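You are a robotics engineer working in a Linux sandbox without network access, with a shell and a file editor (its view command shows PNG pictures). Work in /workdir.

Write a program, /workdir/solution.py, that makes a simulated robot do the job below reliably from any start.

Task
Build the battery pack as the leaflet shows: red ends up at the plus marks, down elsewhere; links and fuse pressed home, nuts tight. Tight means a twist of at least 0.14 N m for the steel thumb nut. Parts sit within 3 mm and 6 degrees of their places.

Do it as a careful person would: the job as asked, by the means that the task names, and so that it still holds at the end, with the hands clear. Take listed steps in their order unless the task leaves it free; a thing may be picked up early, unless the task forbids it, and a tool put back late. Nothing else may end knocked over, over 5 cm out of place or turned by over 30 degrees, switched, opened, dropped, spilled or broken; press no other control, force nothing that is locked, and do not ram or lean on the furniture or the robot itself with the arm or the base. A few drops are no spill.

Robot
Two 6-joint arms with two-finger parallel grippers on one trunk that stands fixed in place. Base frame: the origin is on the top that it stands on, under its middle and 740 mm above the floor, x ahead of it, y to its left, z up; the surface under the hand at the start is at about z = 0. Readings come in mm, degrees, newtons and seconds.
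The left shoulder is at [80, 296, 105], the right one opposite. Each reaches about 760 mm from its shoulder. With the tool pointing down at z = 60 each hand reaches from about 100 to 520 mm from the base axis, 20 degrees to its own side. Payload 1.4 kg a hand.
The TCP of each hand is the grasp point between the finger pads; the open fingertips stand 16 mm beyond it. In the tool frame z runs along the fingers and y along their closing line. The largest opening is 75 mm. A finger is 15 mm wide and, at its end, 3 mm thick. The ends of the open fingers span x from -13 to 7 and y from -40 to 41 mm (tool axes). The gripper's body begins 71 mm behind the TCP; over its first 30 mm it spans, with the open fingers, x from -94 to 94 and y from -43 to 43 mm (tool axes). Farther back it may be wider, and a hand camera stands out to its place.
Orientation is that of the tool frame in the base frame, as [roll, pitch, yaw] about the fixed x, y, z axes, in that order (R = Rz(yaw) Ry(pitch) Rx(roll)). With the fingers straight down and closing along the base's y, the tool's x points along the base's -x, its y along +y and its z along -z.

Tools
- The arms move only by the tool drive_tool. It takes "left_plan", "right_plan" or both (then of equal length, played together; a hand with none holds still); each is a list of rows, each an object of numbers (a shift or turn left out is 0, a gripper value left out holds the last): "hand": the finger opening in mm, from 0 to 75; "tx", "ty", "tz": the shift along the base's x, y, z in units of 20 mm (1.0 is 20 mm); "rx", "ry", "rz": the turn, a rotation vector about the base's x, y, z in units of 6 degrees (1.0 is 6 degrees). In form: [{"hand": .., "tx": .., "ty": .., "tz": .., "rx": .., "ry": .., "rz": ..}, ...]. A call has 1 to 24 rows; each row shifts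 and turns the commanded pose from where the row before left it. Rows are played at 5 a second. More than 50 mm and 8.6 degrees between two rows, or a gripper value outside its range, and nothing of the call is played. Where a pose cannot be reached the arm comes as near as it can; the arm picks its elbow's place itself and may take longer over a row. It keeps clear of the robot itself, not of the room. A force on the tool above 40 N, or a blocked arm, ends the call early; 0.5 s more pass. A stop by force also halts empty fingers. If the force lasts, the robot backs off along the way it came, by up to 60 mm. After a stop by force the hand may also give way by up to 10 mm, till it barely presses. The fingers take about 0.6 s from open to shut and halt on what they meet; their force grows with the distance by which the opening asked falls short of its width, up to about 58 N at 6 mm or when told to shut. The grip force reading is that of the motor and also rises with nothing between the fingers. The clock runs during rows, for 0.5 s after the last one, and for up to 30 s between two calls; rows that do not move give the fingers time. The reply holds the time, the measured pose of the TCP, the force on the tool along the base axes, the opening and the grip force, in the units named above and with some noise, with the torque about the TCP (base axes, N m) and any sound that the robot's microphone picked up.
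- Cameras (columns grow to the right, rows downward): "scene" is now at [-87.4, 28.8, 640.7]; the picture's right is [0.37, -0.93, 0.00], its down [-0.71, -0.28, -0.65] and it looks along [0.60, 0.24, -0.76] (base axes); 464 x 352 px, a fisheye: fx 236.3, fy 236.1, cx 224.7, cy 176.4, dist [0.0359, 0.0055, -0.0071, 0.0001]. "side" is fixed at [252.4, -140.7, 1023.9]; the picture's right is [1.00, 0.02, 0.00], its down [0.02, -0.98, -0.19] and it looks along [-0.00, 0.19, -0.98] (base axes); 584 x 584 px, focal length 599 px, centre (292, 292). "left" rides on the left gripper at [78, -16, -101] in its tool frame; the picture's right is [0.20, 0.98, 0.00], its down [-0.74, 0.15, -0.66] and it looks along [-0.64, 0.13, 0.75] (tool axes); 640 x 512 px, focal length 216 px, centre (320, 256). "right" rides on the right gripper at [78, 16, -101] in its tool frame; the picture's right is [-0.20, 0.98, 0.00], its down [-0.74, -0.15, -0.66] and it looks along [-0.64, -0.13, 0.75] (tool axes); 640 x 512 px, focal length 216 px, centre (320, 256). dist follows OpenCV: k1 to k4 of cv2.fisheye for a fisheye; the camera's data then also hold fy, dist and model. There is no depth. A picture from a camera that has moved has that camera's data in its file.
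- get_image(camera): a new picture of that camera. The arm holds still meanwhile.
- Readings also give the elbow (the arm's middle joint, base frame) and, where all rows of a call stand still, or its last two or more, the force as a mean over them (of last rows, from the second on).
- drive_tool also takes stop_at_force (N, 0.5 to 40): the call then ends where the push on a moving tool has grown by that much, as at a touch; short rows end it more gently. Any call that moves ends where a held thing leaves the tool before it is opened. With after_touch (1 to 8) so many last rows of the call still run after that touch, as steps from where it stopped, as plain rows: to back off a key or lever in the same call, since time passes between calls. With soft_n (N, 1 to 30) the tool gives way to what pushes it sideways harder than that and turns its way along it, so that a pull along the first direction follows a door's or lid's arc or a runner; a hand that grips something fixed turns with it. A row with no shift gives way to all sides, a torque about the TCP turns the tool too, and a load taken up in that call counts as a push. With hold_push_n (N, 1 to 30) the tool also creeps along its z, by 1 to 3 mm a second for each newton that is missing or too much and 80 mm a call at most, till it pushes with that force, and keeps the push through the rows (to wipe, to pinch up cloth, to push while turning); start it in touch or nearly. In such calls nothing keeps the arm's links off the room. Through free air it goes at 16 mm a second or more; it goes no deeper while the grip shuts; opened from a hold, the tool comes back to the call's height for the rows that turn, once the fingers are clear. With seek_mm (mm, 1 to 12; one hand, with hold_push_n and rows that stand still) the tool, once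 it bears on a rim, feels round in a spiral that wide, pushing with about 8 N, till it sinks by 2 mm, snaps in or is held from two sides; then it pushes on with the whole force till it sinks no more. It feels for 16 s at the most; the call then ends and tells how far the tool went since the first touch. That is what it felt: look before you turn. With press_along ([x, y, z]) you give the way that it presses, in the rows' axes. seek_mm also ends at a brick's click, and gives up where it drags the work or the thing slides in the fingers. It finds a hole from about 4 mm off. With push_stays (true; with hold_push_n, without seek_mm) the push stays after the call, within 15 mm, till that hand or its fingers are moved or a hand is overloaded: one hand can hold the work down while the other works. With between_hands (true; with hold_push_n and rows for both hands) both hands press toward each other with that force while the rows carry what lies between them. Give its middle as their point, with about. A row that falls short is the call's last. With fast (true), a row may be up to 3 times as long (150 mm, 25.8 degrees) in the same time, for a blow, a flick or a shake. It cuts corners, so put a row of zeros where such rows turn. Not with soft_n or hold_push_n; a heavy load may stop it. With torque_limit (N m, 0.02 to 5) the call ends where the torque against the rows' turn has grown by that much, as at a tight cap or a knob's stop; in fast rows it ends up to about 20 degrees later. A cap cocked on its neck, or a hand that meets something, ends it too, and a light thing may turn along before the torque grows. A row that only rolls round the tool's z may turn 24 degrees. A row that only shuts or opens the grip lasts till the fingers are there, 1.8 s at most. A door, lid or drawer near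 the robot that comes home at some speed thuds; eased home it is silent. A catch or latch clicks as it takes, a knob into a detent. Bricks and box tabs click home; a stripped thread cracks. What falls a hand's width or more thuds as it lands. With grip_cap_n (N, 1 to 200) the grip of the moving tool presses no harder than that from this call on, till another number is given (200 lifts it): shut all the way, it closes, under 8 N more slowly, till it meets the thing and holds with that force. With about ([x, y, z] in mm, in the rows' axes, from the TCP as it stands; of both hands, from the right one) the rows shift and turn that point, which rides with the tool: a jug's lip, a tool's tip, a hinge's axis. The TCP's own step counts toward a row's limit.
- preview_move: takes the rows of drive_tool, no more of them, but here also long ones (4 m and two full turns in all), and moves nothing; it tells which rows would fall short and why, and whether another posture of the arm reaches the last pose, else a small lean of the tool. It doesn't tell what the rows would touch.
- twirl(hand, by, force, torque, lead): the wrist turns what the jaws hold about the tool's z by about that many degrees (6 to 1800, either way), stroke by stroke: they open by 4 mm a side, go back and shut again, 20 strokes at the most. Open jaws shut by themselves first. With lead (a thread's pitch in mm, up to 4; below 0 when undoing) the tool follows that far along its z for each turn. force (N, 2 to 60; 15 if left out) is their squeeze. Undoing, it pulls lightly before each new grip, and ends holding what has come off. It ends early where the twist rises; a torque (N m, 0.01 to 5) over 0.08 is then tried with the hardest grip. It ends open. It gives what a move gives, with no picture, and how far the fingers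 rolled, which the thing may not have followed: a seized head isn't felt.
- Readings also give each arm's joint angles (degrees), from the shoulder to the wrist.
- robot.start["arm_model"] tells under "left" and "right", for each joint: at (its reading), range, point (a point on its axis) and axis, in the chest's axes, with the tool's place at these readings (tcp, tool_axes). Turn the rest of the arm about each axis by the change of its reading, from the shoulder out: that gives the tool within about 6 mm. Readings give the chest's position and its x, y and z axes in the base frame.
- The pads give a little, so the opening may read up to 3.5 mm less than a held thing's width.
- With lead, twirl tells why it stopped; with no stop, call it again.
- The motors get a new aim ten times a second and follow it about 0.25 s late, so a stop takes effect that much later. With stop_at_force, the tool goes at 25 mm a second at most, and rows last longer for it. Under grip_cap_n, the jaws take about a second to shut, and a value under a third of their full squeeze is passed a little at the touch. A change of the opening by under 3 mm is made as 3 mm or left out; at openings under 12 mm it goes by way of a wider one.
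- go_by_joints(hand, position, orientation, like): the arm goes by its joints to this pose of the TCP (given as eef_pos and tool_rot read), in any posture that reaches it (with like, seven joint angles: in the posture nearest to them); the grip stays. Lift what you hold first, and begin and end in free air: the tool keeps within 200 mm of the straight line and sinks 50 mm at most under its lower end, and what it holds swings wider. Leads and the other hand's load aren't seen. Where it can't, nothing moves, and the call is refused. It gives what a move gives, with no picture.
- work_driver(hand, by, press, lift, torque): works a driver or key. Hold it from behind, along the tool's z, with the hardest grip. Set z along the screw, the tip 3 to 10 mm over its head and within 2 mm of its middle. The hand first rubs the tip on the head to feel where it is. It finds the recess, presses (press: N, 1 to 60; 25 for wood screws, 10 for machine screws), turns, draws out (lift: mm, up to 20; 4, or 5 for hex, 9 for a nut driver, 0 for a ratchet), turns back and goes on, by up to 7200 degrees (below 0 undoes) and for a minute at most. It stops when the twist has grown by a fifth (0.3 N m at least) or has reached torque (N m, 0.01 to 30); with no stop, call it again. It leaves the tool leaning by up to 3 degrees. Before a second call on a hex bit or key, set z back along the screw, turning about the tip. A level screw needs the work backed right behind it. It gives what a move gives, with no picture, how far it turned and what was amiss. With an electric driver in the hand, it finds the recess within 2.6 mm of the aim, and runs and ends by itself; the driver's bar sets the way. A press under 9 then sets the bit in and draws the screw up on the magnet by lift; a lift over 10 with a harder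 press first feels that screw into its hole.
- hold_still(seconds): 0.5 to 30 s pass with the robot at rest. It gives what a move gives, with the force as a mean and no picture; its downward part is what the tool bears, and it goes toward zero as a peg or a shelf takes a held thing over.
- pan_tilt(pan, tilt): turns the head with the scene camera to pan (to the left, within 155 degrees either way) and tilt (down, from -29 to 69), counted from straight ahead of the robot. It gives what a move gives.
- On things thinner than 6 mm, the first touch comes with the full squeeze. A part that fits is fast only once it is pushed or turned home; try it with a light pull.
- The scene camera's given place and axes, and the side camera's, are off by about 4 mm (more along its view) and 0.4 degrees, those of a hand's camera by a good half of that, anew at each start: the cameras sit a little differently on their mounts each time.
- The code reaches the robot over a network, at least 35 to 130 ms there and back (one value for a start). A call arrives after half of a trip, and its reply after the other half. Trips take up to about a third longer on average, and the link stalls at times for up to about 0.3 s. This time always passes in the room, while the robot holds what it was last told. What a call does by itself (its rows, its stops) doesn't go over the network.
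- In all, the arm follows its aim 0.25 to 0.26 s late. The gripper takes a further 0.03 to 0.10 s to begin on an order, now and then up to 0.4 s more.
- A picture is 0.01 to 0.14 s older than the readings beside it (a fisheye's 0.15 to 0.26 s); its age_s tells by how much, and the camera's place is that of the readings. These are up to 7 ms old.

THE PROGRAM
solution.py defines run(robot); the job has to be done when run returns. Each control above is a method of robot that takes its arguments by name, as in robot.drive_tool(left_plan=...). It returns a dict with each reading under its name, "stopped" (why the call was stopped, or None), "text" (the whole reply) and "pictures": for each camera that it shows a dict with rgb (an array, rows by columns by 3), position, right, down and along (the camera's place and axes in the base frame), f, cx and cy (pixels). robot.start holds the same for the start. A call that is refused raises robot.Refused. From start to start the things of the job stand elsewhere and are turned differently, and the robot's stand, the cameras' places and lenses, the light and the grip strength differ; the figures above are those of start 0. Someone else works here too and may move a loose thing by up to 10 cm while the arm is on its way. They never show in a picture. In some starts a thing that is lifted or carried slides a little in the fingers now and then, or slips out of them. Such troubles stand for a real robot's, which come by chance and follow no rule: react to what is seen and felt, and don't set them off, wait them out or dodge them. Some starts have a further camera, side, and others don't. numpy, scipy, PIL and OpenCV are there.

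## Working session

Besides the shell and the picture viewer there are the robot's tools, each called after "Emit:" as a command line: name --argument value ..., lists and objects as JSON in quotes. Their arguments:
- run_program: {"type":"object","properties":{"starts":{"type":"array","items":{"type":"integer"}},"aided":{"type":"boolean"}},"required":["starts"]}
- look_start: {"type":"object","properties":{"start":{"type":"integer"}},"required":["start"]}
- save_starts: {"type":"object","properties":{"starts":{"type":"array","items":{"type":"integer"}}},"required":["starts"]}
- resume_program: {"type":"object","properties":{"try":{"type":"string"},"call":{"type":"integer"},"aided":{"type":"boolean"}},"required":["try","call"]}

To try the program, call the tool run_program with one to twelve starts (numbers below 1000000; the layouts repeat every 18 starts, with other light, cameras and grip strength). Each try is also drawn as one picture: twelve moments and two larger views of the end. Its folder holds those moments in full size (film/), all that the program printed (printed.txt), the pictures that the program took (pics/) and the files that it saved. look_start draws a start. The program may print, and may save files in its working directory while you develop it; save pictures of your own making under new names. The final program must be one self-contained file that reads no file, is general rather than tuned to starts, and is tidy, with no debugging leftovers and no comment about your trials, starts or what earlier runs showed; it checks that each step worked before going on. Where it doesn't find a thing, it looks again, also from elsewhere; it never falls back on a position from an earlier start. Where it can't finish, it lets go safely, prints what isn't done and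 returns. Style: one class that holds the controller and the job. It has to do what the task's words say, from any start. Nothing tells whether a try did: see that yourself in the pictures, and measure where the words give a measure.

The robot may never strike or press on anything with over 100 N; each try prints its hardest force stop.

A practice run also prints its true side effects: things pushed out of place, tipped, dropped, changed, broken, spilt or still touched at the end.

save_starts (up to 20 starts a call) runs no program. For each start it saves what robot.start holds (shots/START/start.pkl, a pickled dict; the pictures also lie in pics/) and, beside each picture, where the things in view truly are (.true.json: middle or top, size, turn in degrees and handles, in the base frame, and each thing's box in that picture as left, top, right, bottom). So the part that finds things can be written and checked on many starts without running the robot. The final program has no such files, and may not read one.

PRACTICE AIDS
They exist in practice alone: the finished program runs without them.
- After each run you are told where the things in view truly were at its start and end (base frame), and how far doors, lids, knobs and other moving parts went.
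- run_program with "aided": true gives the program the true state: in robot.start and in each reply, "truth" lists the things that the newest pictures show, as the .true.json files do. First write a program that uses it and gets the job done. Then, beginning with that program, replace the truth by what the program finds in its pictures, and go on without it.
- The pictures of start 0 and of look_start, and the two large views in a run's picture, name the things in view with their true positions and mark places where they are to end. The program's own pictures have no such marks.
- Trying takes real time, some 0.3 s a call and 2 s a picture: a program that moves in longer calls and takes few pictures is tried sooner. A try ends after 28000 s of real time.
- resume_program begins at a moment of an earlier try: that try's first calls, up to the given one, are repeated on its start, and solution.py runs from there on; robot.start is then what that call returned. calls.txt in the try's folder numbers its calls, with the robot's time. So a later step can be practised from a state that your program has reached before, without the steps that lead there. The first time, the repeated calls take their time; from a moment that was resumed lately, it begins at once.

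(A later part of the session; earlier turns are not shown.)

```bash
cd /workdir && cat src/e4_handle.py
```

```text
    # ------------------------------------------------------------ keeping track of parts

    def fit_to(self, part, frame, doubts, views, guesses=()):
        others = self.landmarks() + self.scenery() + self.resting(part)
        return refit(part.kind, frame, doubts, views, others, self.random, guesses)

    def standing(self, part, frame, views):
        """The fit of a part that should stand at a pose in the pack; it also tells whether it does, or clearly does not.

        A part that has yet to be pressed or turned home may stand higher.
        """
        play = FITS[part.kind].entry * (part.kind in FASTENED)
        raised = [moved(frame, height * UP) for height in np.arange(2, play, 2)]
        found = self.fit_to(part, frame, [level_doubt(frame, 0.5, 1, 1, 1), level_doubt(frame, 0.6, 5, 3, 2)], views, raised)
        miss = found.frame[:3, 3] - frame[:3, 3]
        found.height = np.clip(miss[2], 0, play)
        near = np.linalg.norm(miss - found.height * UP) < 3.5 and found.frame[:3, 2] @ frame[:3, 2] > 0.96
        found.right, found.wrong = near and found.good and found.score > 0.5, found.absent or found.good and not near
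        return found

    def sight(self, part, view):
        """Fits a part anew to a fresh view of an empty hand; returns how it moved, or None if it is not there."""
        frame, level = part.frame, (0.25, 0.25) if part.flat else (0.8, 2)
        doubts = [doubt(slack / 2, slack / 3) if part.hand else level_doubt(frame, slack, *level, 2 * slack) for slack in (1.5, 5)]
        found = self.fit_to(part, frame, doubts, [view])
        if found.good:
            part.frame = found.frame
        elif found.absent and not part.hand:
            return None
        return part.frame @ inverse(frame)

    def follow_load(self, hand, views, slack):
        """Fits the part in a hand to views, and notes if it may have slid between the pads by more than the slack."""
        part, tool = self.arms[hand].part, self.tool(hand)
        doubts = [carry_cover(doubt(slide, 0.2, slide, 0.3, 2 * slide, 0.3), pose(-PAD_MIDDLE) @ part.in_hand)
                  for slide in (slack, 3.5, 11)]
        sunk = [tool @ moved(part.in_hand, -depth * unit(tool[2, :3] * (1, 0, 1))) for depth in (3, 6, 9, 12)]
        found = self.fit_to(part, tool @ part.in_hand, doubts, views, sunk)
        part.slid = not found.good or len(views) == 1 and (part.slid or found.far)
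        if found.good:
            part.in_hand = inverse(tool) @ found.frame

    def check_hold(self, hand):
        """Raises a setback if the hand has lost its part."""
        arm = self.arms[hand]
        part = arm.part
        if not holds(arm.width, part.grip):
            part.frame, part.hand, arm.part = self.tool(hand) @ part.in_hand, None, None
            raise Lost(part, "the %s is not in the %s hand" % (part.kind, hand))

    def look_with_load(self, hand, slack=0.2):
        """Sees where a hand and its part are; with the other hand's camera too, if that one watches."""
        self.check_hold(hand)
        views = [self.look(each) for each in (hand, OTHER[hand]) if each in (hand, self.watcher)]
        self.follow_load(hand, [view for view in views if view.sure or view.hand == hand], slack)

    def watch(self, hand, frame):
        """Lets the other hand watch, from another side, how the part in a hand goes down to a pose."""
        arm, tool = self.arms[hand], self.tool(hand)
        point = apply(tool @ arm.part.in_hand, lower_end(arm.part.form, frame))
        arm.ahead = [self.aimed(hand, self.tool_over(hand, frame, height)) for height in (0, HOVER / 2, HOVER)]
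        with contextlib.suppress(Setback):
            if self.look_at(OTHER[hand], point, 160, [unit((tool @ arm.mount)[:3, 3] - point), -tool[:3, 2]]):
                self.watcher = OTHER[hand]
        arm.ahead = []
        self.look_with_load(hand, 1.5)

    def close_views(self, point, count):
        views = []
        for hand in sorted(HANDS, key=lambda hand: abs(apply(self.world, point)[1] - ARM_FOOT[hand][1])):
            with contextlib.suppress(Setback):
                self.park(OTHER[hand])
                while len(views) < count:
                    view = self.look_at(hand, point, 150, [unit(view.frame[:3, 3] - point) for view in views])
                    if view is None:
                        break
                    views.append(view)
            if len(views) == count:
                break
        return views

    def find_again(self, part, goals):
        """Looks for a part in the places that it may have slipped into, where it was, about there and everywhere."""
        point = apply(part.frame, middle_of(part.form))
        point[2] = min(point[2], 40 if distance_to(self.base, point[None] * (1, 1, 0))[0] > 15 else 112)
        views = self.close_views(point, 3)
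        for goal in [goal for goal in goals if views and goal.part is None]:
            found = self.standing(part, goal.frame, views)
            if found.right and found.merit > 0.6:
                return self.assign(part, goal, part.kind not in FASTENED, found.height)
        known = [other for other in self.parts if other is not part]
        self.parts = list(known)
        for more in (0, 8, 20):
            views += self.survey(more, point if more < 20 else None) if more else []
            self.parts = list(known)
            self.detect(views, [part.kind])
            if not all(found.doubtful for found in self.parts[len(known):]):
                return

    # ------------------------------------------------------------ taking and leaving parts

    def set_width(self, hand, width):
        self.drive(hand, [{"hand": float(min(width, OPEN))}])

    def withdraw(self, hand, distance, way=UP):
        """Moves the tool straight away, as much of this distance as the arm reaches."""
        for share in (1, 0.6, 0.3):
            with contextlib.suppress(Setback):
                return self.slide(hand, moved(self.tool(hand), share * distance * way), 14)

    def close_in(self, hand, part, grip, planned, way):
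        """Comes at a part from this side, aiming by the hand's camera, and shuts; returns its pose in the tool."""
        tool = planned
        self.travel(hand, self.posture(hand, moved(tool, HOVER * way)), min(OPEN, grip.width + PICK_GAP))
        try:
            for distance in (14, 0, 0):
                change = self.sight(part, self.look(hand))
                if change is None:
                    raise Lost(part, "the %s is not where it was" % part.kind)
                tool = change @ tool
                if far_off(tool, planned):
                    raise Setback("the %s lies a little elsewhere" % part.kind)
                if distance:
                    self.settle(hand, moved(tool, HOVER * way), 2.0, 5.0 if way is UP else 2.0)
                if self.settle(hand, moved(tool, distance * way), *((1.2, 3.0 if way is UP else 1.2) if distance else (0.7, 0.7))):
                    raise Setback("the way to the %s is blocked" % part.kind)
            self.set_width(hand, 0)
            if not holds(self.arms[hand].width, grip):
                self.set_width(hand, grip.width + PICK_GAP)
                raise Lost(part, "the %s hand missed the %s" % (hand, part.kind))
        except Setback:
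            self.withdraw(hand, HOVER - np.dot(self.tool(hand)[:3, 3] - tool[:3, 3], way), way)
            raise
        return untwist(twist(inverse(self.tool(hand)) @ tool) * IN_PADS) @ inverse(grip.tool)

    def pick(self, move):
        hand, part = move.hand, move.part
        self.park(OTHER[hand])
        part.in_hand = self.close_in(hand, part, move.grip, move.tool, UP)
        self.arms[hand].part, part.hand, part.grip, part.slid = part, hand, move.grip, not part.flat
        self.look_with_load(hand, 0.7)
        self.withdraw(hand, HOVER)
        self.look_with_load(hand, 0.5)

    def carry(self, hand, tool, frame=None):
        """Takes a loaded hand to a tool pose. If its part is to go down to a pose from there, it is watched as needed."""
        part = self.arms[hand].part
        planned = part.in_hand
        self.travel(hand, self.posture(hand, tool))
        self.look_with_load(hand)
        if frame is not None and (part.slid or part.kind == "fuse"):
            self.watch(hand, frame)
        if far_off(inverse(part.in_hand), inverse(planned)):
            raise Setback("the %s has slid in the %s hand" % (part.kind, hand))

    def hand_over(self, move):
        """Holds a part out in the air for the other hand, which takes it from another side."""
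        giver, taker, part = move.hand, OTHER[move.hand], move.part
        self.carry(giver, move.tool)
        part.frame, part.regrips = self.tool(giver) @ part.in_hand, part.regrips + 1
        tool = part.frame @ move.taking
        part.in_hand = self.close_in(taker, part, move.grip, tool, -tool[:3, 2])
        self.set_width(giver, part.grip.width + PICK_GAP)
        self.arms[giver].part, self.arms[taker].part, part.hand, part.grip = None, part, taker, move.grip
        self.withdraw(giver, HOVER, -self.tool(giver)[:3, 2])
        self.park(giver)
        self.look_with_load(taker, 0.7)

    def let_go(self, hand, gap):
        arm = self.arms[hand]
        part = arm.part
        part.frame, part.hand, arm.part = self.tool(hand) @ part.in_hand, None, None
        self.set_width(hand, part.grip.width + gap)
        self.withdraw(hand, HOVER)

    def tool_over(self, hand, frame, height):
        """The pose of the tool that holds its part this high over a pose."""
        return moved(frame @ inverse(self.arms[hand].part.in_hand), height * UP)

    def load_miss(self, hand, frame):
        """How far the lowest end of the part in a hand is from where it is at this pose."""
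        part = self.arms[hand].part
        end = lower_end(part.form, frame)
        return apply(self.tool(hand) @ part.in_hand, end) - apply(frame, end)

    def line_up(self, hand, frame, height, across):
        """Brings the part in a hand this high over a pose and this near across; returns whether nothing hindered that."""
        part = self.arms[hand].part
        first = part.in_hand
        for _ in range(4):
            end = apply(part.in_hand, lower_end(part.form, frame))
            blocked = self.settle(hand, self.tool_over(hand, frame, height), across, 1.0, end)
            self.look_with_load(hand)
            miss = self.load_miss(hand, frame)
            if np.hypot(*miss[:2]) < 1.3 * across and abs(miss[2] - height) < 1.6:
                break
            if blocked or far_off(inverse(part.in_hand), inverse(first)):
                return False
        return True

    def bring_over(self, hand, frame, height):
        self.park(OTHER[hand])
        self.carry(hand, self.tool_over(hand, frame, height), frame)

    def put_down(self, move):
        """Leaves the part in a hand on the table, to be gripped anew."""
        hand, part = move.hand, move.part
        frame = moved(move.tool @ part.in_hand, -DROP * UP)
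        self.bring_over(hand, frame, HOVER + DROP)
        if not self.line_up(hand, frame, 5, 2.0) and move.rest is not None:
            self.withdraw(hand, HOVER)
            part.misjudged = True
            raise Setback("the %s cannot be put down so" % part.kind)
        self.slide(hand, self.tool_over(hand, frame, max(-1.0, self.load_miss(hand, frame)[2] - 8)), 3)
        self.let_go(hand, PICK_GAP)
        part.frame, part.flat, part.regrips = frame if move.rest is None else move.rest, True, part.regrips + 1
        if move.rest is None or self.sight(part, self.look(hand)) is None:
            raise Lost(part, "the %s did not stay as it was put" % part.kind)

    # ------------------------------------------------------------ fitting parts into the pack

    def push(self, hand, frame, force, rows=8, **options):
        """Pushes the part in a hand straight down with this force; returns its height over its place then."""
        self.press(hand, force, rows, **options)
        self.look_with_load(hand)
        return self.load_miss(hand, frame)[2]

    def sink(self, hand, frame, height):
        """Lowers the part in a hand toward this height over its place; returns the height that it has then."""
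        self.slide(hand, self.tool_over(hand, frame, height), 3)
        self.look_with_load(hand)
        return self.load_miss(hand, frame)[2]

    def enter(self, hand, frame, fitting, reach):
        """Gets the part in a hand past the rim of its place, feeling this far round; returns whether it did."""
        kind, inside = self.arms[hand].part.kind, fitting.entry - fitting.bite
        if not self.line_up(hand, frame, fitting.entry + 2.5, 0.4):
            return False
        height = self.sink(hand, frame, fitting.entry - 4.5)
        if height > inside and kind in LATCHED:
            height = self.push(hand, frame, fitting.pushes[0])
        if height > inside and not self.snaps:
            height = self.push(hand, frame, fitting.pushes[0], 2, seek_mm=reach)
            height -= (fitting.bite - 1.1) * (np.hypot(*self.load_miss(hand, frame)[:2]) < 1.2)
        return height <= inside

    def press_home(self, hand, frame, fitting):
        """Takes the part in a hand from inside its rim down to its place; returns whether it may be let go there."""
        part = self.arms[hand].part
        latched, height = part.kind in LATCHED, self.load_miss(hand, frame)[2]
        while height > 6 and not latched:
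            aim = max(height - 11, 2)
            height = self.sink(hand, frame, aim)
            if height > aim + 3:
                break
        for force in fitting.pushes:
            if self.snaps:
                break
            height = self.push(hand, frame, force)
            if height < 1.5 and not latched:
                break
        upright = (self.tool(hand) @ part.in_hand)[:3, 2] @ frame[:3, 2] > 0.96
        return upright and (latched or height < 4.5)

    def snap_home(self, hand, part, frame):
        """Presses with the shut fingertips on the middle of a part, then on its ends; returns whether it snaps home."""
        rotation = self.tool(hand)[:3, :3]
        tip = np.array([1.5 - np.clip(40 * rotation[2, 0], -4, 4), 0, TIP])
        self.set_width(hand, 0)
        for side in (0, 0.55, -0.55):
            tool = pose(apply(frame, part.form.most * (side, 0, 1)) - rotation @ tip, rotation)
            for height in (14, 8):
                self.settle(hand, moved(tool, height * UP), 0.5, 1.0, tip)
                self.look(hand)
            self.slide(hand, moved(tool, 2 * UP), 3)
            self.press(hand, 22 if side else 30, 12)
            self.withdraw(hand, HOVER)
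            if self.snaps:
                break
        return self.snaps > 0

    def fit_in(self, move):
        """Feels the part in a hand into its place, presses or turns it home and lets go."""
        hand, part, fitting = move.hand, move.part, FITS[move.part.kind]
        frame = move.tool @ part.in_hand
        for reach in (2.5, 3.5, 5):
            self.bring_over(hand, frame, fitting.rise)
            self.snaps = 0
            inside = self.enter(hand, frame, fitting, reach)
            if inside and (part.kind == "nut" or self.press_home(hand, frame, fitting)) or self.snaps:
                break
            self.withdraw(hand, fitting.rise - self.load_miss(hand, frame)[2])
            part.slid = True
        else:
            part.misjudged = True
            raise Setback("the %s does not go into its place" % part.kind)
        self.leave(hand, frame, move.goal)

    def leave(self, hand, frame, goal):
        """Lets go of the part in a hand at its goal, a nut after turning it home, and checks that it sits there."""
        part = self.arms[hand].part
        firm = self.tighten(hand, frame) if part.kind == "nut" else self.snaps > 0
        self.let_go(hand, RELEASE_GAP)
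        found = self.standing(part, frame, [self.look(hand)])
        if not firm and (not found.right if part.kind in FASTENED else found.wrong):
            raise Lost(part, "the %s does not sit in its place" % part.kind)
        self.assign(part, goal, firm or part.kind not in FASTENED, found.height)

    def assign(self, part, goal, done, height=0.0):
        part.frame, part.flat = moved(goal.frame, (not done) * height * UP), False
        part.place, goal.part, goal.done = goal, part, done

    def fasten(self, goal):
        """Goes back to a part that stands in its place but is not fast, and presses or turns it home."""
        part, goal.tries, self.snaps = goal.part, goal.tries + 1, 0
        found = self.fitting_stances(part, goal.frame[None], grips(part.kind))
        if not np.isfinite(found.cost).any():
            raise Setback("no way to fasten the %s" % part.kind)
        k = found.cost.argmin()
        hand, tool, grip = HANDS[found.hand[k]], found.tool[k], grips(part.kind)[found.way[k]]
        self.barred.append(tool)
        self.park(OTHER[hand])
        if part.kind == "nut":
            part.in_hand = self.close_in(hand, part, grip, part.frame @ inverse(goal.frame) @ tool, UP)
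            self.arms[hand].part, part.hand, part.grip = part, hand, grip
            return self.leave(hand, tool @ inverse(grip.tool), goal)
        self.travel(hand, self.posture(hand, moved(tool, (HOVER + 6) * UP)), 20)
        self.look(hand)
        if self.snap_home(hand, part, goal.frame):
            self.assign(part, goal, True)
        elif not self.standing(part, goal.frame, [self.look(hand)]).right:
            raise Lost(part, "the %s does not sit in its place" % part.kind)

    def roll_range(self, hand, frame, tool):
        """The rolls about a stud, from the most to the least, that the tool can make from this pose on a nut."""
        part, rolls = self.arms[hand].part, 7.5 * np.arange(-32, 33)
        tools = frame @ [spin(z=roll) for roll in rolls] @ inverse(frame) @ tool
        good = joint_room(self.postures(hand, moved(tools, 5 * UP))) > 1.5
        centres, radii = self.balls(hand, self.postures(hand, tools), part.grip.width + PICK_GAP)
        good &= clearance(centres, radii + 6 * (radii > 12), self.obstacles(part)) > 0.5
        good &= self.gaps(hand, self.postures(hand, tools), part.grip.width + PICK_GAP, []) > 8
        ends = np.r_[-1, np.flatnonzero(~good & (rolls != 0)), len(rolls)]
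        return rolls[ends[ends < 32].max() + 1:ends[ends > 32].min()][::-1]

    def roll(self, hand, frame, tool, rolls, pace=16, **options):
        """Turns the tool about a stud through these rolls; returns why it was stopped, if it was."""
        path = [self.aimed(hand, frame @ spin(z=roll) @ inverse(frame) @ tool) for roll in rolls]
        return self.follow(hand, path, pace, **options) if path else None

    def tighten(self, hand, frame):
        """Runs the nut in a hand down its stud, stroke by stroke; returns whether it is tight.

        Where a stroke ends on the torque, a slow one with a fresh grip and more torque has to end so too.
        """
        part, height, snug, stops = self.arms[hand].part, self.load_miss(hand, frame)[2], False, 0
        grip, tool = frame @ part.grip.usual, moved(self.tool(hand), -0.7 * UP)
        with contextlib.suppress(Setback):
            self.park(OTHER[hand])
        rolls = self.roll_range(hand, frame, grip)

        def rolled():
            return rolls.mean() + angles(self.tool(hand)[:3, :3] @ (turn(rolls.mean() * UP) @ grip[:3, :3]).T)[2]

        stroke = rolls[rolls < 0]
        for _ in range(50):
            start = rolled()
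            stopped = self.roll(hand, frame, tool, stroke, 4 if snug else 16, torque_limit=TIGHT if snug else SNUG)
            height -= (start - rolled()) * PITCH / 360
            twisted = "torque" in (stopped or "")
            stops += twisted
            if twisted and height > 3:
                start, twisted = rolled(), False
                self.roll(hand, frame, tool, rolls[rolls > start][::-1])
                height += (rolled() - start) * PITCH / 360
            if twisted and snug or stops > 4 or height < -4:
                return twisted
            self.set_width(hand, part.grip.width + PICK_GAP)
            tool, snug = moved(grip, max(0, height) * UP), twisted
            self.roll(hand, frame, tool, rolls[rolls > rolled()][::-1])
            self.look(hand)
            with contextlib.suppress(Setback):
                self.settle(hand, frame @ spin(z=rolls[0]) @ inverse(frame) @ tool, 0.8, 0.8)
            self.set_width(hand, 0)
            if not holds(self.arms[hand].width, part.grip):
                break
            stroke = rolls[1:7 if snug else None]
        return False
```

```bash
cd /workdir && cat src/e3_plan.py
```

```text
    # ------------------------------------------------------------ planning how to take and place a part

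    def stances(self, kind, frames, ways, most_lean=62, most_skew=38):
        """Where either tool would be, within its reach, to hold a part at these poses in these ways."""
        tools = symmetries(kind)[:, None] @ np.array([way.approach for way in ways])
        rises = frames[:, 2, :3] @ tools[:, :, :3, 1:3]
        turned, way, place = np.nonzero((rises[..., 1] < -np.cos(np.radians(most_lean)))
                                        & (np.abs(rises[..., 0]) < np.sin(np.radians(most_skew))))
        tools = frames[place] @ tools[turned, way]
        lean, skew = np.degrees(np.arccos(np.clip(-tools[:, 2, 2], -1, 1))), np.degrees(np.arcsin(tools[:, 2, 1]))
        cost = np.array([each.cost / 2 for each in ways])[way] + 0.6 * (lean / 45) ** 2 + (skew / 18) ** 2
        room = np.array([joint_room(joints_for(hand, self.world @ tools)) for hand in HANDS])
        gap = floor_gap(tools)
        hand, k = np.nonzero((room > 0) & (gap > 2))
        for barred in self.barred:
            cost += 1.5 * np.exp(-(((tools - barred)[:, :3] * (3, 3, 3, 0.05)) ** 2).sum((1, 2)))
        hold = hand * len(grips(kind)) + np.array([each.number for each in ways])[way[k]]
        return SimpleNamespace(place=place[k], hand=hand, way=way[k], tool=tools[k], hold=hold, leeway=np.zeros(len(k)),
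                               cost=cost[k] + 4 / (room[hand, k] + 3) + 3 / gap[k])

    def tightness(self, stances, some, ways, gap, rise, part):
        """What it costs that the ways straight down to some stances are tight; infinite where they are blocked."""
        floors = [(TABLE, np.eye(4)), (FIXTURE[0], np.eye(4))]
        bodies = [body for body in self.obstacles(part) if body[0] is not TABLE and body[0] is not FIXTURE[0]]
        costs, widths = np.full(len(some), np.inf), np.array([way.width for way in ways])[stances.way[some]]
        for side, width in set(zip(stances.hand[some], widths)):
            group = np.flatnonzero((stances.hand[some] == side) & (widths == width))
            hand, tools = HANDS[side], stances.tool[some[group]]
            q = np.array([self.postures(hand, moved(tools, height * UP)) for height in (0, rise / 4, rise / 2, rise)])
            room = joint_room(q, width + gap).min(0)
            least = np.where(room > 2, 6.0, room - 9)
            for level, opening in ((0, gap), (0, 0), (1, gap), (2, gap), (3, gap)):
                live = np.flatnonzero(least > 0.5)
                if len(live):
                    centres, radii = self.balls(hand, q[level, live], width + opening)
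                    radii = radii + 3 * (radii > 12)
                    floor = clearance(centres, radii, floors if level == 0 else [], 1.0)
                    least[live] = np.min([least[live], clearance(centres, radii, bodies, 6.0), floor + 9 * (floor > 0.3)], axis=0)
            good, stances.leeway[some[group]] = least > 0.5, least
            line = apply(tools[good], np.linspace((14, 0, -4), self.arms[hand].mount[:3, 3], 14))
            blind = clearance(line, np.full(14, 3.0), bodies, 1.0) < 0 if good.any() else 0
            costs[group[good]] = 1.5 / (least[good] + 0.5) + 3 / room[good] + 1.0 * blind
        return costs

    def open_stances(self, part, frames, ways, gap, rise, most_lean=62):
        found = self.stances(part.kind, frames, ways, most_lean)
        found.cost += self.tightness(found, np.arange(len(found.cost)), ways, gap, rise, part)
        return found

    def awkward_grips(self, part):
        """Grips for a part in a tight spot: the usual ones are jostled, and those with the most leeway live on."""
        ways = grips(part.kind)
        for scale in (1, 1, 0.5, 0.3):
            tries = ways + jostled(part.kind, ways, 400 if part.form.round.all() else 1500, scale, self.random)
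            found = self.open_stances(part, squared_up(part.kind, part.frame)[None], tries, PICK_GAP, HOVER)
            ranked = [tries[k] for k in dict.fromkeys(found.way[np.argsort(np.minimum(found.cost, 50 - found.leeway))])]
            ways = [way for k, way in enumerate(ranked) if sum(each.number == way.number for each in ranked[:k]) < 5][:30] or ways
        return ways

    def fitting_stances(self, part, frames, ways):
        """Open stances at goals. A hard push bends the wrist least at a small lean; a nut needs room to be turned."""
        fitting = FITS[part.kind]
        found = self.open_stances(part, frames, ways, RELEASE_GAP, fitting.rise, fitting.lean)
        found.cost += (fitting.pushes[0] / 21 * (found.tool[:, 2, 0] + 0.15) / 0.35) ** 2
        for side, hand in enumerate(HANDS * (part.kind == "nut")):
            own = found.hand == side
            room = joint_room(self.postures(hand, found.tool[own, None] @ [spin(z=roll) for roll in range(-120, 61, 30)]))
            found.cost[own] += (4 / (np.maximum(room, 0) + 2)).sum(1)
        return found

    def relay_stances(self, kind):
        if kind not in self.relays:
            self.relays[kind] = self.stances(kind, relay_poses(kind).frames, grips(kind), most_skew=7)
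        return SimpleNamespace(**{**vars(self.relays[kind]), "cost": self.relays[kind].cost.copy()})

    def meeting(self, part, takers):
        """The move that best passes the part in a hand to the other, which takes one of these (cost, grip); or None."""
        giver, taker = part.hand, OTHER[part.hand]
        giving, options = SimpleNamespace(tool=inverse(part.in_hand), width=part.grip.width), []
        for cost, way in takers:
            takings = symmetries(part.kind) @ way.tool
            options += zip(cost + passing_costs(giving, takings, way.width), itertools.repeat(way), takings)
        options = sorted((option for option in options if np.isfinite(option[0])), key=lambda option: option[0])[:60]
        if not options:
            return None
        count = 360000 // max(len(options), 5)
        tools, bodies = np.tile(np.eye(4), (count, 1, 1)), self.obstacles()
        tools[:, :3, :3] = Rotation.from_quat(self.random.normal(size=(count, 4))).as_matrix()
        tools[:, :3, 3] = self.random.uniform((-170, -230, 110), (70, 230, 240), (count, 3))
        tools = tools[joint_room(self.postures(giver, tools)) > 8]
        others = tools[:, None] @ part.in_hand @ [taking for _, _, taking in options]
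        place, option = np.nonzero(joint_room(joints_for(taker, self.world @ others)) > 10)
        pairs, at = {giver: tools[place], taker: others[place, option]}, tools[place, :3, 3]
        cost = at[:, 2] / 150 + 30 / (distance_to(self.base, at * (1, 1, 0)) + 30) + np.array([each[0] for each in options])[option]
        for hand, poses in pairs.items():
            local = apply(inverse(poses @ self.arms[hand].mount), grid((110, 4), (250, 7), 0))
            shown = (np.abs(local[..., :2]) < local[..., 2:] * (1.3, 1.0)).all(2).mean(1)
            cost += 2 * (1 - shown) ** 2 + 15 / np.maximum(joint_room(self.postures(hand, poses)), 1)
            cost[joint_room(self.postures(hand, poses @ shift(z=-HOVER)), OPEN) < 5] = np.inf
        for k in np.argsort(cost)[:min(150, np.isfinite(cost).sum())]:
            sets = [self.balls(hand, self.postures(hand, poses[k] @ [np.eye(4), shift(z=-HOVER)]), OPEN) for hand, poses in pairs.items()]
            apart_gaps = [ball_gaps(own[:, sizes > 12], sizes[sizes > 12], theirs[0, their_sizes > 12], their_sizes[their_sizes > 12])
                          for (own, sizes), (theirs, their_sizes) in (sets, sets[::-1])]
            if np.min(apart_gaps) > 10 and min(clearance(*balls, bodies).min() for balls in sets) > 15:
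                total, way, taking = options[option[k]]
                return SimpleNamespace(act=self.hand_over, part=part, hand=giver, tool=pairs[giver][k], grip=way,
                                       taking=taking, cost=total)
        return None

    def plan(self, parts, goals):
        """The next move on the cheapest way of one of these parts to one of the goals, or None.

        Where no one grip leads to a goal, a part is passed to the other hand at last, and before
        that put down and gripped anew, twice at most.
        """
        held, kind = parts[0] if parts[0].hand else None, parts[0].kind
        if held and held.misjudged:
            return self.shedding(held)
        ways, frames = grips(kind), np.array([goal.frame for goal in goals])
        ends = self.fitting_stances(parts[0], frames, ways)
        direct = least_by(ends.hold, ends.cost, 2 * len(ways)).reshape(2, -1)
        last, takers = direct.copy(), {hand: [] for hand in HANDS}
        for side, hand in enumerate(HANDS * (kind in PASSED)):
            for number in np.argsort(direct[side])[:min(8, np.isfinite(direct[side]).sum())]:
                takers[hand].append((direct[side, number], ways[number]))
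                last[1 - side] = np.minimum(last[1 - side], direct[side, number] + costs_to_pass(kind, number))
        if held is None:
            awkward = (self.plan_relays([part], self.awkward_grips(part), last.ravel()) for part in parts)
            return self.plan_relays(parts, ways, last.ravel()) or next(filter(None, awkward), None)
        own, moves = present_grip(held), []
        ends = self.fitting_stances(held, frames, own)
        for k in np.flatnonzero((ends.hand == HANDS.index(held.hand)) & np.isfinite(ends.cost)):
            moves.append(SimpleNamespace(act=self.fit_in, part=held, hand=held.hand, tool=ends.tool[k],
                                         goal=goals[ends.place[k]], cost=ends.cost[k] - held.regrips))
        if min((move.cost for move in moves), default=np.inf) > direct.min() + PASSING_COST:
            moves += [self.meeting(held, takers[OTHER[held.hand]]), self.plan_relays(parts, own, last.ravel())]
        return min(filter(None, moves), key=lambda move: move.cost, default=None) or self.shedding(held)

    def shedding(self, part):
        """The move that leaves the part in a hand on a free spot of the mat just as it hangs there, or None."""
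        frames, reach = [], np.linalg.norm(part.form.most - part.form.least) / 2
        spots = grid((60, 7), (300, 21), 0) - (210, 0, -4)
        spots = spots[clearance(spots[:, None], np.array([reach]), self.landmarks() + self.scenery()[1:] + self.resting()) > 0]
        for heading in (-60, 0, 60):
            frame = spin(z=heading) @ spin(y=175) @ part.in_hand
            height = DROP + max(TIP, -apply(frame, part.form.points)[:, 2].min())
            frames += [moved(frame, (x, y, height)) for x, y, _ in spots]
        found = self.open_stances(part, np.reshape(frames, (-1, 4, 4)), present_grip(part), PICK_GAP, HOVER)
        found.cost[found.hand != HANDS.index(part.hand)] = np.inf
        if not np.isfinite(found.cost).any():
            return None
        tool = found.tool[found.cost.argmin()]
        return SimpleNamespace(act=self.put_down, part=part, hand=part.hand, tool=tool, rest=None, cost=np.inf)

    def plan_relays(self, parts, own, last):
        """The cheapest pick of one of these parts or, for a part in a hand, the cheapest place to put it down.

        last is what it costs to bring the part to its goal from each hold without putting it down.
        """
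        held, kind = parts[0] if parts[0].hand else None, parts[0].kind
        spots, relays = relay_poses(kind), self.relay_stances(kind)
        tables, tested = [(relays, grips(kind))], np.zeros(len(spots.falls), bool)
        if held:
            starts = [self.stances(kind, moved(spots.frames, DROP * UP), own, most_skew=7)]
            starts[0].cost[starts[0].hand != HANDS.index(held.hand)] = np.inf
            tables.append((starts[0], own))
        else:
            starts = [self.open_stances(part, squared_up(kind, part.frame)[None], own, PICK_GAP, HOVER) for part in parts]
        tolls = RELAY_COST + (spots.falls != np.arange(len(tested)))
        for _ in range(200):
            # onward[n] is the cost from each hold to a goal by n relays; leaving[n] that from each relay pose.
            onward, leaving = [last], []
            for _ in range(2):
                leaving.append(least_by(relays.place, relays.cost + onward[-1][relays.hold], len(tested))[spots.falls] + tolls)
                onward.append(least_by(relays.hold, relays.cost + leaving[-1][relays.place], len(last)))
            totals = [start.cost + (np.array(leaving)[:, start.place] if held else np.array(onward)[:, start.hold]) for start in starts]
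            best = int(np.argmin([total.min(initial=np.inf) for total in totals]))
            if not np.isfinite(totals[best].min(initial=np.inf)):
                return None
            left, k = np.unravel_index(totals[best].argmin(), totals[best].shape)
            start, stops = starts[best], []
            hold = start.hold[k]
            for n in reversed(range(left + bool(held))):
                stop = start.place[k] if held and not stops else relays.place[
                    np.argmin(np.where(relays.hold == hold, relays.cost + leaving[n][relays.place], np.inf))]
                stops += [stop, spots.falls[stop]]
                hold = relays.hold[np.argmin(np.where(relays.place == stops[-1], relays.cost + onward[n][relays.hold], np.inf))]
            if tested[stops].all():
                return SimpleNamespace(act=self.put_down if held else self.pick, part=parts[best], hand=HANDS[start.hand[k]],
                                       tool=start.tool[k], grip=own[start.way[k]], cost=totals[best].min(),
                                       rest=spots.frames[stops[1]] if held else None)
            self.test_relay(parts[best], next(stop for stop in stops if not tested[stop]), tables, tested)
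        return None

    def test_relay(self, part, stop, tables, tested):
        """Adds to the stances at a relay pose what the things about it cost."""
        bodies = self.resting(part) + self.scenery()[1:]
        points = apply(relay_poses(part.kind).frames[stop], part.form.points[::5])
        free = clearance(points[None], np.zeros(len(points)), bodies)[0] > 14
        for stances, ways in tables:
            some = np.flatnonzero((stances.place == stop) & np.isfinite(stances.cost))
            stances.cost[some] += self.tightness(stances, some, ways, PICK_GAP, HOVER, part) - 0.4 if free else np.inf
        tested[stop] = True
```

```bash
cd /workdir && cat src/e2_look.py
```

```text
    # ------------------------------------------------------------ taking pictures

    def find_fixture(self):
        """Finds the fixture with the head's camera; this sets the world frame."""
        for pan, tilt in ((0, 60), (-20, 55), (20, 55), (0, 45)):
            self.note(self.robot.pan_tilt(pan=pan, tilt=tilt))
            picture = self.robot.get_image(camera="scene")["pictures"]["scene"]
            found = fixture_in(make_view(picture, camera_frame(picture)), self.landmarks())
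            if found.score > 0.35:
                self.world = found.frame
                return
        raise Setback("the fixture is not in sight")

    def hand_bodies(self, hand):
        """A gripper and what it holds, as bodies in the world."""
        tool, part = self.tool(hand), self.arms[hand].part
        held = [] if part is None else [(part.form, tool @ part.in_hand)]
        return [(gripper_shape(round(self.arms[hand].width)), tool)] + held

    def look(self, hand):
        """Takes a picture and works out from the fixture in it where the hand truly is."""
        arm = self.arms[hand]
        reply = self.robot.get_image(camera=hand)
        picture, self.snaps = reply["pictures"][hand], self.snaps + ("heard: snap" in reply["text"])
        arm.read = camera_frame(picture) @ inverse(arm.given_mount)
        arm.q, arm.nudge = joints_for(hand, arm.read), None
        view = make_view(picture, np.eye(4))
        view.hand, view.gain = hand, np.median(arm.gains[-9:], axis=0) if arm.gains else np.full(3, 0.85)
        slopes = flaw_slopes(hand, arm.q[None], arm.flaws)[1][0]
        cover = slopes @ arm.flaw_cover @ slopes.T + doubt(0.8, 0.15)
        others = self.scenery() + self.resting() + self.hand_bodies(OTHER[hand])
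        found = register(view, self.tool(hand), arm.mount, self.hand_bodies(hand), self.landmarks(), others, cover)
        view.cover, view.sure = found.cover, found.sure
        if found.sure:
            arm.gains.append(view.gain)
            view.gain = steady_gain(view.gain, arm.gains)
            if found.usual:
                arm.sightings.append((arm.q, self.world @ found.frame, inverse(found.cover + doubt(0.35, 0.07))))
                arm.flaws, arm.flaw_cover = fit_flaws(hand, arm.sightings[-150:], arm.flaws)
            arm.nudge = arm.q, twist(inverse(self.tool(hand)) @ found.frame)
        view.tool, view.width = self.tool(hand), arm.width
        view.frame, view.own = view.tool @ arm.mount, [self.hand_bodies(each)[0] for each in HANDS]
        return view

    def viewpoint(self, hand, point, distance, unlike=(), width=OPEN):
        """A posture from which the camera sees the point, unlike the given directions; or None."""
        arm, cameras, ways = self.arms[hand], [], []
        aim = pose(rotation=axes(arm.mount[:3, :3].T @ (-0.3, 0, 1), (1, 0, 0)))
        for heading, lean, roll in itertools.product(range(0, 360, 30), (12, 30, 48, 66), range(0, 360, 30)):
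            way = turn((0, 0, heading)) @ turn((0, lean, 0)) @ UP
            cameras.append(pose(point + distance * way, axes(-way, (1, 0, 0))) @ spin(z=roll))
            ways.append(way)
        q, ways = self.postures(hand, np.array(cameras) @ inverse(arm.mount @ aim)), np.array(ways)
        cost = np.linalg.norm(q - arm.q, axis=1) / 60 + np.abs(q[:, 5]) / 60 + np.abs(q[:, 4] - 90) / 50 - 2 * ways[:, 2]
        for other in unlike:
            cost += 4 * np.exp(-np.sum((ways - other) ** 2, axis=1) / 0.45 ** 2)
        usable = (joint_room(q, width) > 4) & (trace(self.hand_bodies(OTHER[hand])[:1], point, ways)[2] < 0)
        order = [k for k in np.argsort(cost) if usable[k]]
        bodies = self.obstacles()
        for first in range(0, len(order), 20):
            some = order[first:first + 20]
            hidden = trace(bodies[:len(bodies) - (not self.surveyed)], point, ways[some])[0]
            good = (self.gaps(hand, q[some], width, bodies) > 15) & ((hidden > distance) | (hidden < 12))
            if good.any():
                return q[some[good.argmax()]]
        return None

    def look_at(self, hand, point, distance, unlike=()):
        """Goes to see a point, from farther off if need be; returns the view or None."""
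        width = None if self.arms[hand].part or self.arms[hand].width > OPEN - 3 else OPEN
        for extra in (0, 50, 110, 190):
            goal = self.viewpoint(hand, np.array(point, float), distance + extra, unlike, width or self.arms[hand].width)
            if goal is not None:
                self.travel(hand, goal, width)
                return self.look(hand)
        return None

    def outlooks(self, hand, spots):
        """Free postures of a hand over the table, and how well its camera sees each spot from them."""
        arm, other, count = self.arms[hand], self.arms[OTHER[hand]], 2500
        places = self.random.uniform((-290, -440, 105), (200, 440, 190), (count, 3))
        leans = self.random.normal(size=(count, 3)) * (17, 17, 0)
        tools = np.array([pose(at, turn(lean) @ turn((0, 180, 0)) @ turn((0, 0, self.random.uniform(-180, 180))))
                          for at, lean in zip(places, leans)])
        q, bodies = self.postures(hand, tools), self.obstacles()
        good = np.flatnonzero(joint_room(q, OPEN) > 4)[:300]
        good = good[self.gaps(hand, q[good], OPEN, bodies) > 15]
        balls, radii = self.balls(hand, q[good], OPEN)
        theirs, their_radii = self.balls(OTHER[hand], other.q[None], other.width)
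        qualities, screens = [], self.scenery()[1:] + self.resting()
        for tool, own in zip(tools[good], balls):
            camera = tool @ arm.mount
            ranges, rays = np.linalg.norm(spots - camera[:3, 3], axis=1), unit(spots - camera[:3, 3])
            local = rays @ camera[:3, :3]
            quality = np.clip((380 - ranges) / 170, 0, 1) * np.clip(-2.2 * rays[:, 2] - 0.7, 0, 1)
            quality *= (np.abs(local[:, :2]) < local[:, 2:] * (1.25, 1.0)).all(1)
            some = np.flatnonzero(quality)
            centres, sizes = np.vstack([own, theirs[0]]) - camera[:3, 3], np.r_[radii, their_radii] + 3
            along = rays[some] @ centres.T
            hidden = (along > sizes) & (along < ranges[some, None]) & ((centres ** 2).sum(1) - along ** 2 < sizes ** 2)
            quality[some] *= ~hidden.any(1) & (trace(screens, camera[:3, 3], rays[some])[0] > ranges[some] - 15)
            qualities.append(quality)
        return q[good], np.reshape(qualities, (len(good), len(spots)))

    def survey(self, count, about=None):
        """So many pictures that together show the workplace best, or the part of it about a point."""
        spots = grid((300, 21), (480, 33), 0) + (0, 0, 15)
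        spots = spots[[self.free_place(spot + (0, 0, 110)) for spot in spots]]
        if about is None:
            interest = 1 / (1 + (distance_to(FIXTURE[0], spots) / 150) ** 4)
        else:
            interest = np.exp(-np.sum((spots - about)[:, :2] ** 2, axis=1) / 130 ** 2)
        for hand in HANDS:
            self.park(hand)
        offers = {hand: self.outlooks(hand, spots) for hand in HANDS}
        chosen, seen, views = {hand: [] for hand in HANDS}, np.zeros(len(spots)), []
        for _ in range(count):
            gains = {hand: np.r_[offers[hand][1] @ (interest * 0.45 ** seen), 0] for hand in HANDS}
            hand = max(HANDS, key=lambda hand: gains[hand].max())
            if gains[hand].max() > 0:
                q, quality = (column[gains[hand].argmax()] for column in offers[hand])
                chosen[hand].append((q, quality @ (distance_to(self.base, spots) < 100)))
                seen += quality
                quality[:] = 0
        for hand, arm in self.arms.items():
            for width in itertools.islice(itertools.cycle((OPEN, 44, OPEN, 20)), len(chosen[hand])):
                costs = [np.linalg.norm(q - arm.q) - 20 * landmarks * (not arm.sightings) for q, landmarks in chosen[hand]]
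                with contextlib.suppress(Setback):
                    self.travel(hand, chosen[hand].pop(int(np.argmin(costs)))[0], OPEN if self.surveyed else width)
                    views.append(self.look(hand))
            self.park(hand)
        return views

    def calibrate(self, hand, views):
        """Finds from the fingers in these views how the camera truly sits on the gripper."""
        arm = self.arms[hand]
        views = [view for view in views if view.hand == hand]
        mount = fit_mount(views, moved(arm.mount, arm.flaws[24:27]))
        change, arm.mount, arm.nudge = arm.mount @ inverse(mount), mount, None
        arm.sightings = [(q, tool @ change, weight) for q, tool, weight in arm.sightings]
        arm.flaws, arm.flaw_cover = fit_flaws(hand, arm.sightings, arm.flaws)
        for view in views:
            view.own = [(form, frame @ change) for form, frame in view.own]
            view.gain = steady_gain(view.gain, arm.gains + [view.gain])

    def free_place(self, point):
        """Whether a loose part can be at this point: before the leaflet and inside nothing known."""
        local = apply(inverse(self.leaflet), point)
        behind = local[0] > 0 and abs(local[1]) < 215
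        on_robot = point[2] > 35 and distance_to(STAND, apply(self.world, [point]))[0] < 25
        return not behind and not on_robot and clearance(point[None, None], np.zeros(1), self.obstacles())[0] > 0.8

    def misgiving(self, point):
        """How much less a part is believed to be at a point, for the picks that failed there."""
        return 0.07 * min(4, sum(np.linalg.norm(point - miss) < 15 for miss in self.misses))

    def detect(self, views, kinds):
        """Adds the parts that are missing from the model and that these views show."""
        for kind in kinds:
            missing = NEEDED[kind] - sum(part.kind == kind for part in self.parts)
            if missing > 0:
                bodies = self.landmarks()[:1] + self.landmarks()[2:] + [(form, np.eye(4)) for form in FITTINGS] + self.resting()
                others = self.landmarks() + self.scenery() + self.resting()
                self.parts += [
                    SimpleNamespace(kind=kind, form=SHAPES[kind], frame=fit.frame, flat=fit.flat, doubtful=fit.misgiving > 0.1,
                                    score=fit.merit, hand=None, place=None, regrips=0, slid=False, misjudged=False)
                    for fit in search(kind, views, bodies, others, self.free_place, self.misgiving, missing, self.random)]
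```

```bash
cd /workdir && cat src/e1_motion.py
```

```text
OUT_OF_REACH = "out of reach"


class Setback(Exception):
    """A step did not go as planned; the part is looked for and tried anew."""


class Lost(Setback):
    """A part is not where it was thought to be."""

    def __init__(self, part, reason):
        super().__init__(reason)
        self.part = part


def waypoints(poses, pace):
    """Poses on the straight ways between these, at most pace mm apart."""
    found = poses[:1]
    for start, end in zip(poses, poses[1:]):
        count = int(np.max(np.divide(apart(start, end), (pace, min(8, pace / 2))))) + 1
        found += [between(start, end, (k + 1) / count) for k in range(count)]
    return found


def rows_along(poses):
    """The rows of drive_tool that lead from the first of these poses through the others."""
    steps = [np.r_[(end - start)[:3, 3] / 20, angles(end[:3, :3] @ start[:3, :3].T) / 6] for start, end in zip(poses, poses[1:])]
    return [dict(zip(("tx", "ty", "tz", "rx", "ry", "rz"), step.tolist())) for step in steps]


class PackBuilder:
    """Drives both arms, keeps a model of the table and builds the pack."""

    def __init__(self, robot):
        self.robot = robot
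        self.random = np.random.default_rng(1)
        self.world, self.snaps, self.watcher = shift(320), 0, None
        self.arms = {hand: SimpleNamespace(
            flaws=np.zeros(len(FLAW_SPREAD)), flaw_cover=np.diag(FLAW_SPREAD ** 2), sightings=[], nudge=None,
            gains=[], part=None, ahead=[]) for hand in HANDS}
        self.note(robot.start)
        for hand, arm in self.arms.items():
            arm.given_mount = inverse(arm.read) @ camera_frame(robot.start["pictures"][hand])
            arm.mount = arm.given_mount
        self.plus = PLUS_LAYOUT
        self.base = base_shape(self.plus)
        self.leaflet = shift(145) @ spin(y=14)
        self.parts, self.stages, self.barred, self.misses, self.relays, self.surveyed = [], [], [], [], {}, False

    # ------------------------------------------------------------ where the arms are

    def note(self, reply):
        """Takes the readings from a reply of the robot."""
        self.reply, self.snaps = reply, self.snaps + ("heard: snap" in reply["text"])
        for hand, arm in self.arms.items():
            rotation = Rotation.from_euler("xyz", reply[hand + "_tool_rot"], degrees=True).as_matrix()
            arm.read, arm.width = pose(reply[hand + "_eef_pos"], rotation), reply[hand + "_width"]
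            arm.q = joints_for(hand, arm.read)
        return reply

    def nudge(self, hand, q):
        """What the last picture showed beyond the model of the arm; it fades as the arm moves on."""
        if self.arms[hand].nudge is None:
            return np.eye(4)
        there, miss = self.arms[hand].nudge
        return untwist(miss * np.exp(-np.sum((q - there) ** 2) / 35 ** 2))

    def tool(self, hand):
        """The true pose of the tool in the world."""
        arm = self.arms[hand]
        return inverse(self.world) @ flawed_chain(hand, arm.q, arm.flaws)[0] @ self.nudge(hand, arm.q)

    def postures(self, hand, tools):
        """The joint readings at which the model of the arm has these tool poses."""
        flaws = self.arms[hand].flaws
        true = joints_for(hand, inverse(foot_flaw(hand, flaws)) @ self.world @ tools @ inverse(untwist(flaws[24:])))
        return true - joint_flaws(hand, true - joint_flaws(hand, true - flaws[:6], flaws), flaws)

    def aimed(self, hand, tool):
        """The joint readings for a tool pose, allowing for what the last picture showed."""
        return self.postures(hand, tool @ inverse(self.nudge(hand, self.postures(hand, tool))))

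    def posture(self, hand, tool):
        q = self.aimed(hand, tool)
        if joint_room(q) < -2:
            raise Setback("the %s hand does not reach there" % hand)
        return q

    # ------------------------------------------------------------ what is in the way

    def landmarks(self):
        return [(form, np.eye(4)) for form in [self.base] + FIXTURE]

    def scenery(self):
        fixed = [(form, np.eye(4)) for form in [TABLE] + FITTINGS + ROOM]
        return fixed + [(LEAFLET, self.leaflet), (STAND, inverse(self.world))]

    def resting(self, but=None):
        """The parts that no hand holds."""
        return [(part.form, part.frame) for part in self.parts if part is not but and part.hand is None]

    def obstacles(self, but=None):
        unseen = [] if self.surveyed else [(shape([box((-300, 200), 420, (0, 78), "mat", edges=False)]), np.eye(4))]
        return self.landmarks() + self.scenery() + self.resting(but) + unseen

    def balls(self, hand, q, width, load=None):
        """Balls that fill the arm at postures (n, 6), with a load of (shape, pose in the tool)."""
        tool, centres, lines = flawed_chain(hand, q, self.arms[hand].flaws)
        local, radii = gripper_balls(hand, round(width))
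        if load is not None:
            points = load[0].points[::len(load[0].points) // 60 + 1]
            local, radii = np.vstack([local, apply(load[1], points)]), np.r_[radii, np.full(len(points), 1.5)]
        points = np.concatenate([apply(tool, local), arm_balls(centres, lines)[:, 3:]], 1)
        return apply(inverse(self.world), points), np.r_[radii, ARM_RADII[3:]]

    def load(self, hand):
        part = self.arms[hand].part
        return None if part is None else (part.form, part.in_hand)

    def gaps(self, hand, q, width, bodies):
        """Clearance of the arm with its load, at postures (n, 6), from the bodies and the other arm."""
        other = self.arms[OTHER[hand]]
        centres, radii = self.balls(hand, q, width, self.load(hand))
        gaps = clearance(centres, radii, bodies)
        for posture in [other.q] + other.ahead:
            (theirs,), their_radii = self.balls(OTHER[hand], posture[None], other.width, self.load(OTHER[hand]))
            near = ball_gaps(centres[:, ::6], radii[::6], theirs[::3], their_radii[::3]) < 130
            gaps[near] = np.minimum(gaps[near], ball_gaps(centres[near], radii, theirs, their_radii))
        return gaps

    # ------------------------------------------------------------ moving

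    def drive(self, hand, rows, **options):
        """Plays rows with one hand; returns why the robot stopped them, if it did."""
        try:
            reply = self.note(self.robot.drive_tool(**{hand + "_plan": rows}, **options))
        except self.robot.Refused as refusal:
            raise Setback("a move was refused: %s" % refusal) from refusal
        return reply["stopped"] or (OUT_OF_REACH if OUT_OF_REACH in reply["text"] else None)

    def follow(self, hand, postures, pace, width=None, **options):
        """Leads an arm through postures; returns why it was stopped, if it was.

        Where something holds the arm back, its aim is taken back to where it is.
        """
        arm = self.arms[hand]
        poses = waypoints([arm.read, *chain(hand, np.array(postures))[0]], pace)
        for first in range(0, len(poses) - 1, 24):
            some = poses[first:first + 25]
            rows = rows_along(some)
            if width is not None and not first:
                rows[0]["hand"] = float(width)
            stopped = self.drive(hand, rows, **options)
            if stopped in (None, OUT_OF_REACH) and apart(arm.read, some[-1])[0] > 22:
                self.drive(hand, rows_along(waypoints([some[-1], arm.read], 45)[:25]))
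                return "held back"
            if stopped:
                return stopped
        return None

    def steps(self, hand, start, goal, pace):
        """Postures on the straight line of the joints, about pace mm apart."""
        tools = chain(hand, np.linspace(start, goal, 7))[0]
        moves = twist(inverse(tools[:-1]) @ tools[1:])
        length = 6 * max(np.linalg.norm(moves[:, :3], axis=1).max(), 4 * np.linalg.norm(moves[:, 3:], axis=1).max())
        return np.linspace(start, goal, int(length / pace) + 2)[1:]

    def route(self, hand, goal, width):
        """Postures to pass on a way to the goal that keeps clear of everything."""
        start, bodies = self.arms[hand].q, self.obstacles()
        ends = np.array([start, goal])
        end_gaps, end_places = self.gaps(hand, ends, width, bodies), chain(hand, ends)[0][:, :3, 3]
        end_rooms = joint_room(ends, width)

        def clear(q):
            away = np.linalg.norm(chain(hand, q)[0][:, None, :3, 3] - end_places, axis=2)
            needed = np.minimum(margin, (end_gaps - 1.5 + margin * away / 110).min(1))
            needed_room = np.minimum(margin / 2 - 1, (end_rooms - 0.5 + margin * away / 200).min(1))
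            return (self.gaps(hand, q, width, bodies) >= needed) & (joint_room(q, width) >= needed_room)

        def length(a, b):
            return np.linalg.norm((a - b) * (1, 1, 0.8, 0.6, 0.6, 0.4), axis=-1)

        def onward(here):
            for k, node in enumerate(nodes):
                yield (length(here, node) + 3, 1.5 * length(node, goal), k or None,
                       lambda node=node: node if clear(self.steps(hand, here, node, 9)).all() else None)

        middle = (start + goal) / 2
        lifts = [(0, -lift, bend * lift, tip * lift, 0, 0) for lift in (7, 15, 28) for bend, tip in ((0, 0), (-0.8, 1))]
        above = [joints_for(hand, moved(chain(hand, ends)[0], height * UP)) for height in (25, 60, 110)]
        for margin in (13, 9, 5):
            if clear(self.steps(hand, start, goal, 9)).all():
                return [goal]
            scatter = self.random.normal(size=(100, 6)) * (22, 20, 20, 25, 20, 25)
            nodes = np.vstack([q + lifts for q in (start, middle, goal)] + above + [
                PARKED, middle - (0, 20, 10, 0, 0, 0) + scatter[:60], start + scatter[60:80] / 2, goal + scatter[80:] / 2])
            nodes = nodes[joint_room(nodes) > 1]
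            nodes = np.vstack([goal, nodes[clear(nodes)]])
            found = cheapest(start, onward, 300)
            if found is not None:
                return found[1]
        raise Setback("no clear way for the %s hand" % hand)

    def travel(self, hand, goal, width=None):
        """Takes the arm through free air to a posture, slowly where that is tight, setting the opening on the way."""
        arm, watcher, self.watcher = self.arms[hand], self.watcher, None
        if watcher == OTHER[hand]:
            self.park(watcher)
        if width is None and np.abs(goal - arm.q).max() < 1:
            return
        for stride in (3, 1):
            widest, path = max(arm.width, width or 0), []
            stops = [arm.q] + self.route(hand, goal, widest)
            for start, end in zip(stops, stops[1:]):
                steps = self.steps(hand, start, end, 12)
                tight = self.gaps(hand, steps, widest, self.obstacles()) < 12
                path += [*steps[tight | (np.arange(len(steps))[::-1] % stride == 0)], end]
            stopped = self.follow(hand, path, 45, width)
            if stopped in (None, OUT_OF_REACH) and np.abs(goal - arm.q).max() < 5:
                return
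            if arm.part:
                self.check_hold(hand)
        raise Setback("the %s hand did not get through: %s" % (hand, stopped))

    def slide(self, hand, tool, pace=10, **options):
        """Moves the tool along a straight line; returns why it was stopped, if it was."""
        start = self.tool(hand)
        count = int(apart(start, tool)[0] / 25) + 1
        path = [self.posture(hand, between(start, tool, (k + 1) / count)) for k in range(count)]
        return self.follow(hand, path, pace, **options)

    def press(self, hand, force, rows=8, **options):
        """Pushes straight down with this force, and eases off."""
        tool = self.tool(hand)
        ends = chain(hand, self.postures(hand, np.array([tool, moved(tool, -5 * UP)])))[0][:, :3, 3]
        way = unit(ends[1] - ends[0]).tolist()
        self.drive(hand, [{}] * rows, hold_push_n=force, press_along=way, **options)
        if force > 6:
            self.drive(hand, [{}] * 4, hold_push_n=3, press_along=way)

    def settle(self, hand, tool, across=0.5, along=1.0, point=(0, 0, TIP)):
        """Nudges the tool, against the friction of the joints, till a point of it is this near across and in height.

        Returns whether something is in the way.
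        """
        before, strain, asked = np.inf, 0.0, self.tool(hand)[:3, 3]
        for _ in range(6):
            now = self.tool(hand)
            miss = apply(now, point) - apply(tool, point)
            size = np.linalg.norm(miss)
            if np.hypot(*miss[:2]) < across and abs(miss[2]) < along and apart(now, tool)[1] < 0.4 + across / 2:
                break
            strain += size * (size > max(1.8, 0.75 * before))
            if strain > 9:
                self.slide(hand, moved(now, now[:3, 3] - asked))
                return True
            aim = between(now, tool, 1 if size > 2.5 else 0.65)
            if self.slide(hand, aim):
                return apart(self.tool(hand), tool)[0] > 2 * across + 1
            before, asked = size, asked + aim[:3, 3] - now[:3, 3]
        return False

    def back_off(self, hand):
        """Draws a hand straight back till its arm is well clear of the room."""
        arm = self.arms[hand]
        q = joints_for(hand, np.array([moved(arm.read, (-back, 0, 0)) for back in range(0, 121, 20)]))
        clear = self.gaps(hand, q, arm.width, self.scenery()).argmax()
        if clear:
            self.follow(hand, q[1:clear + 2], 21)

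    def park(self, hand):
        if np.abs(self.arms[hand].q - PARKED).max() > 4:
            self.travel(hand, PARKED)
```

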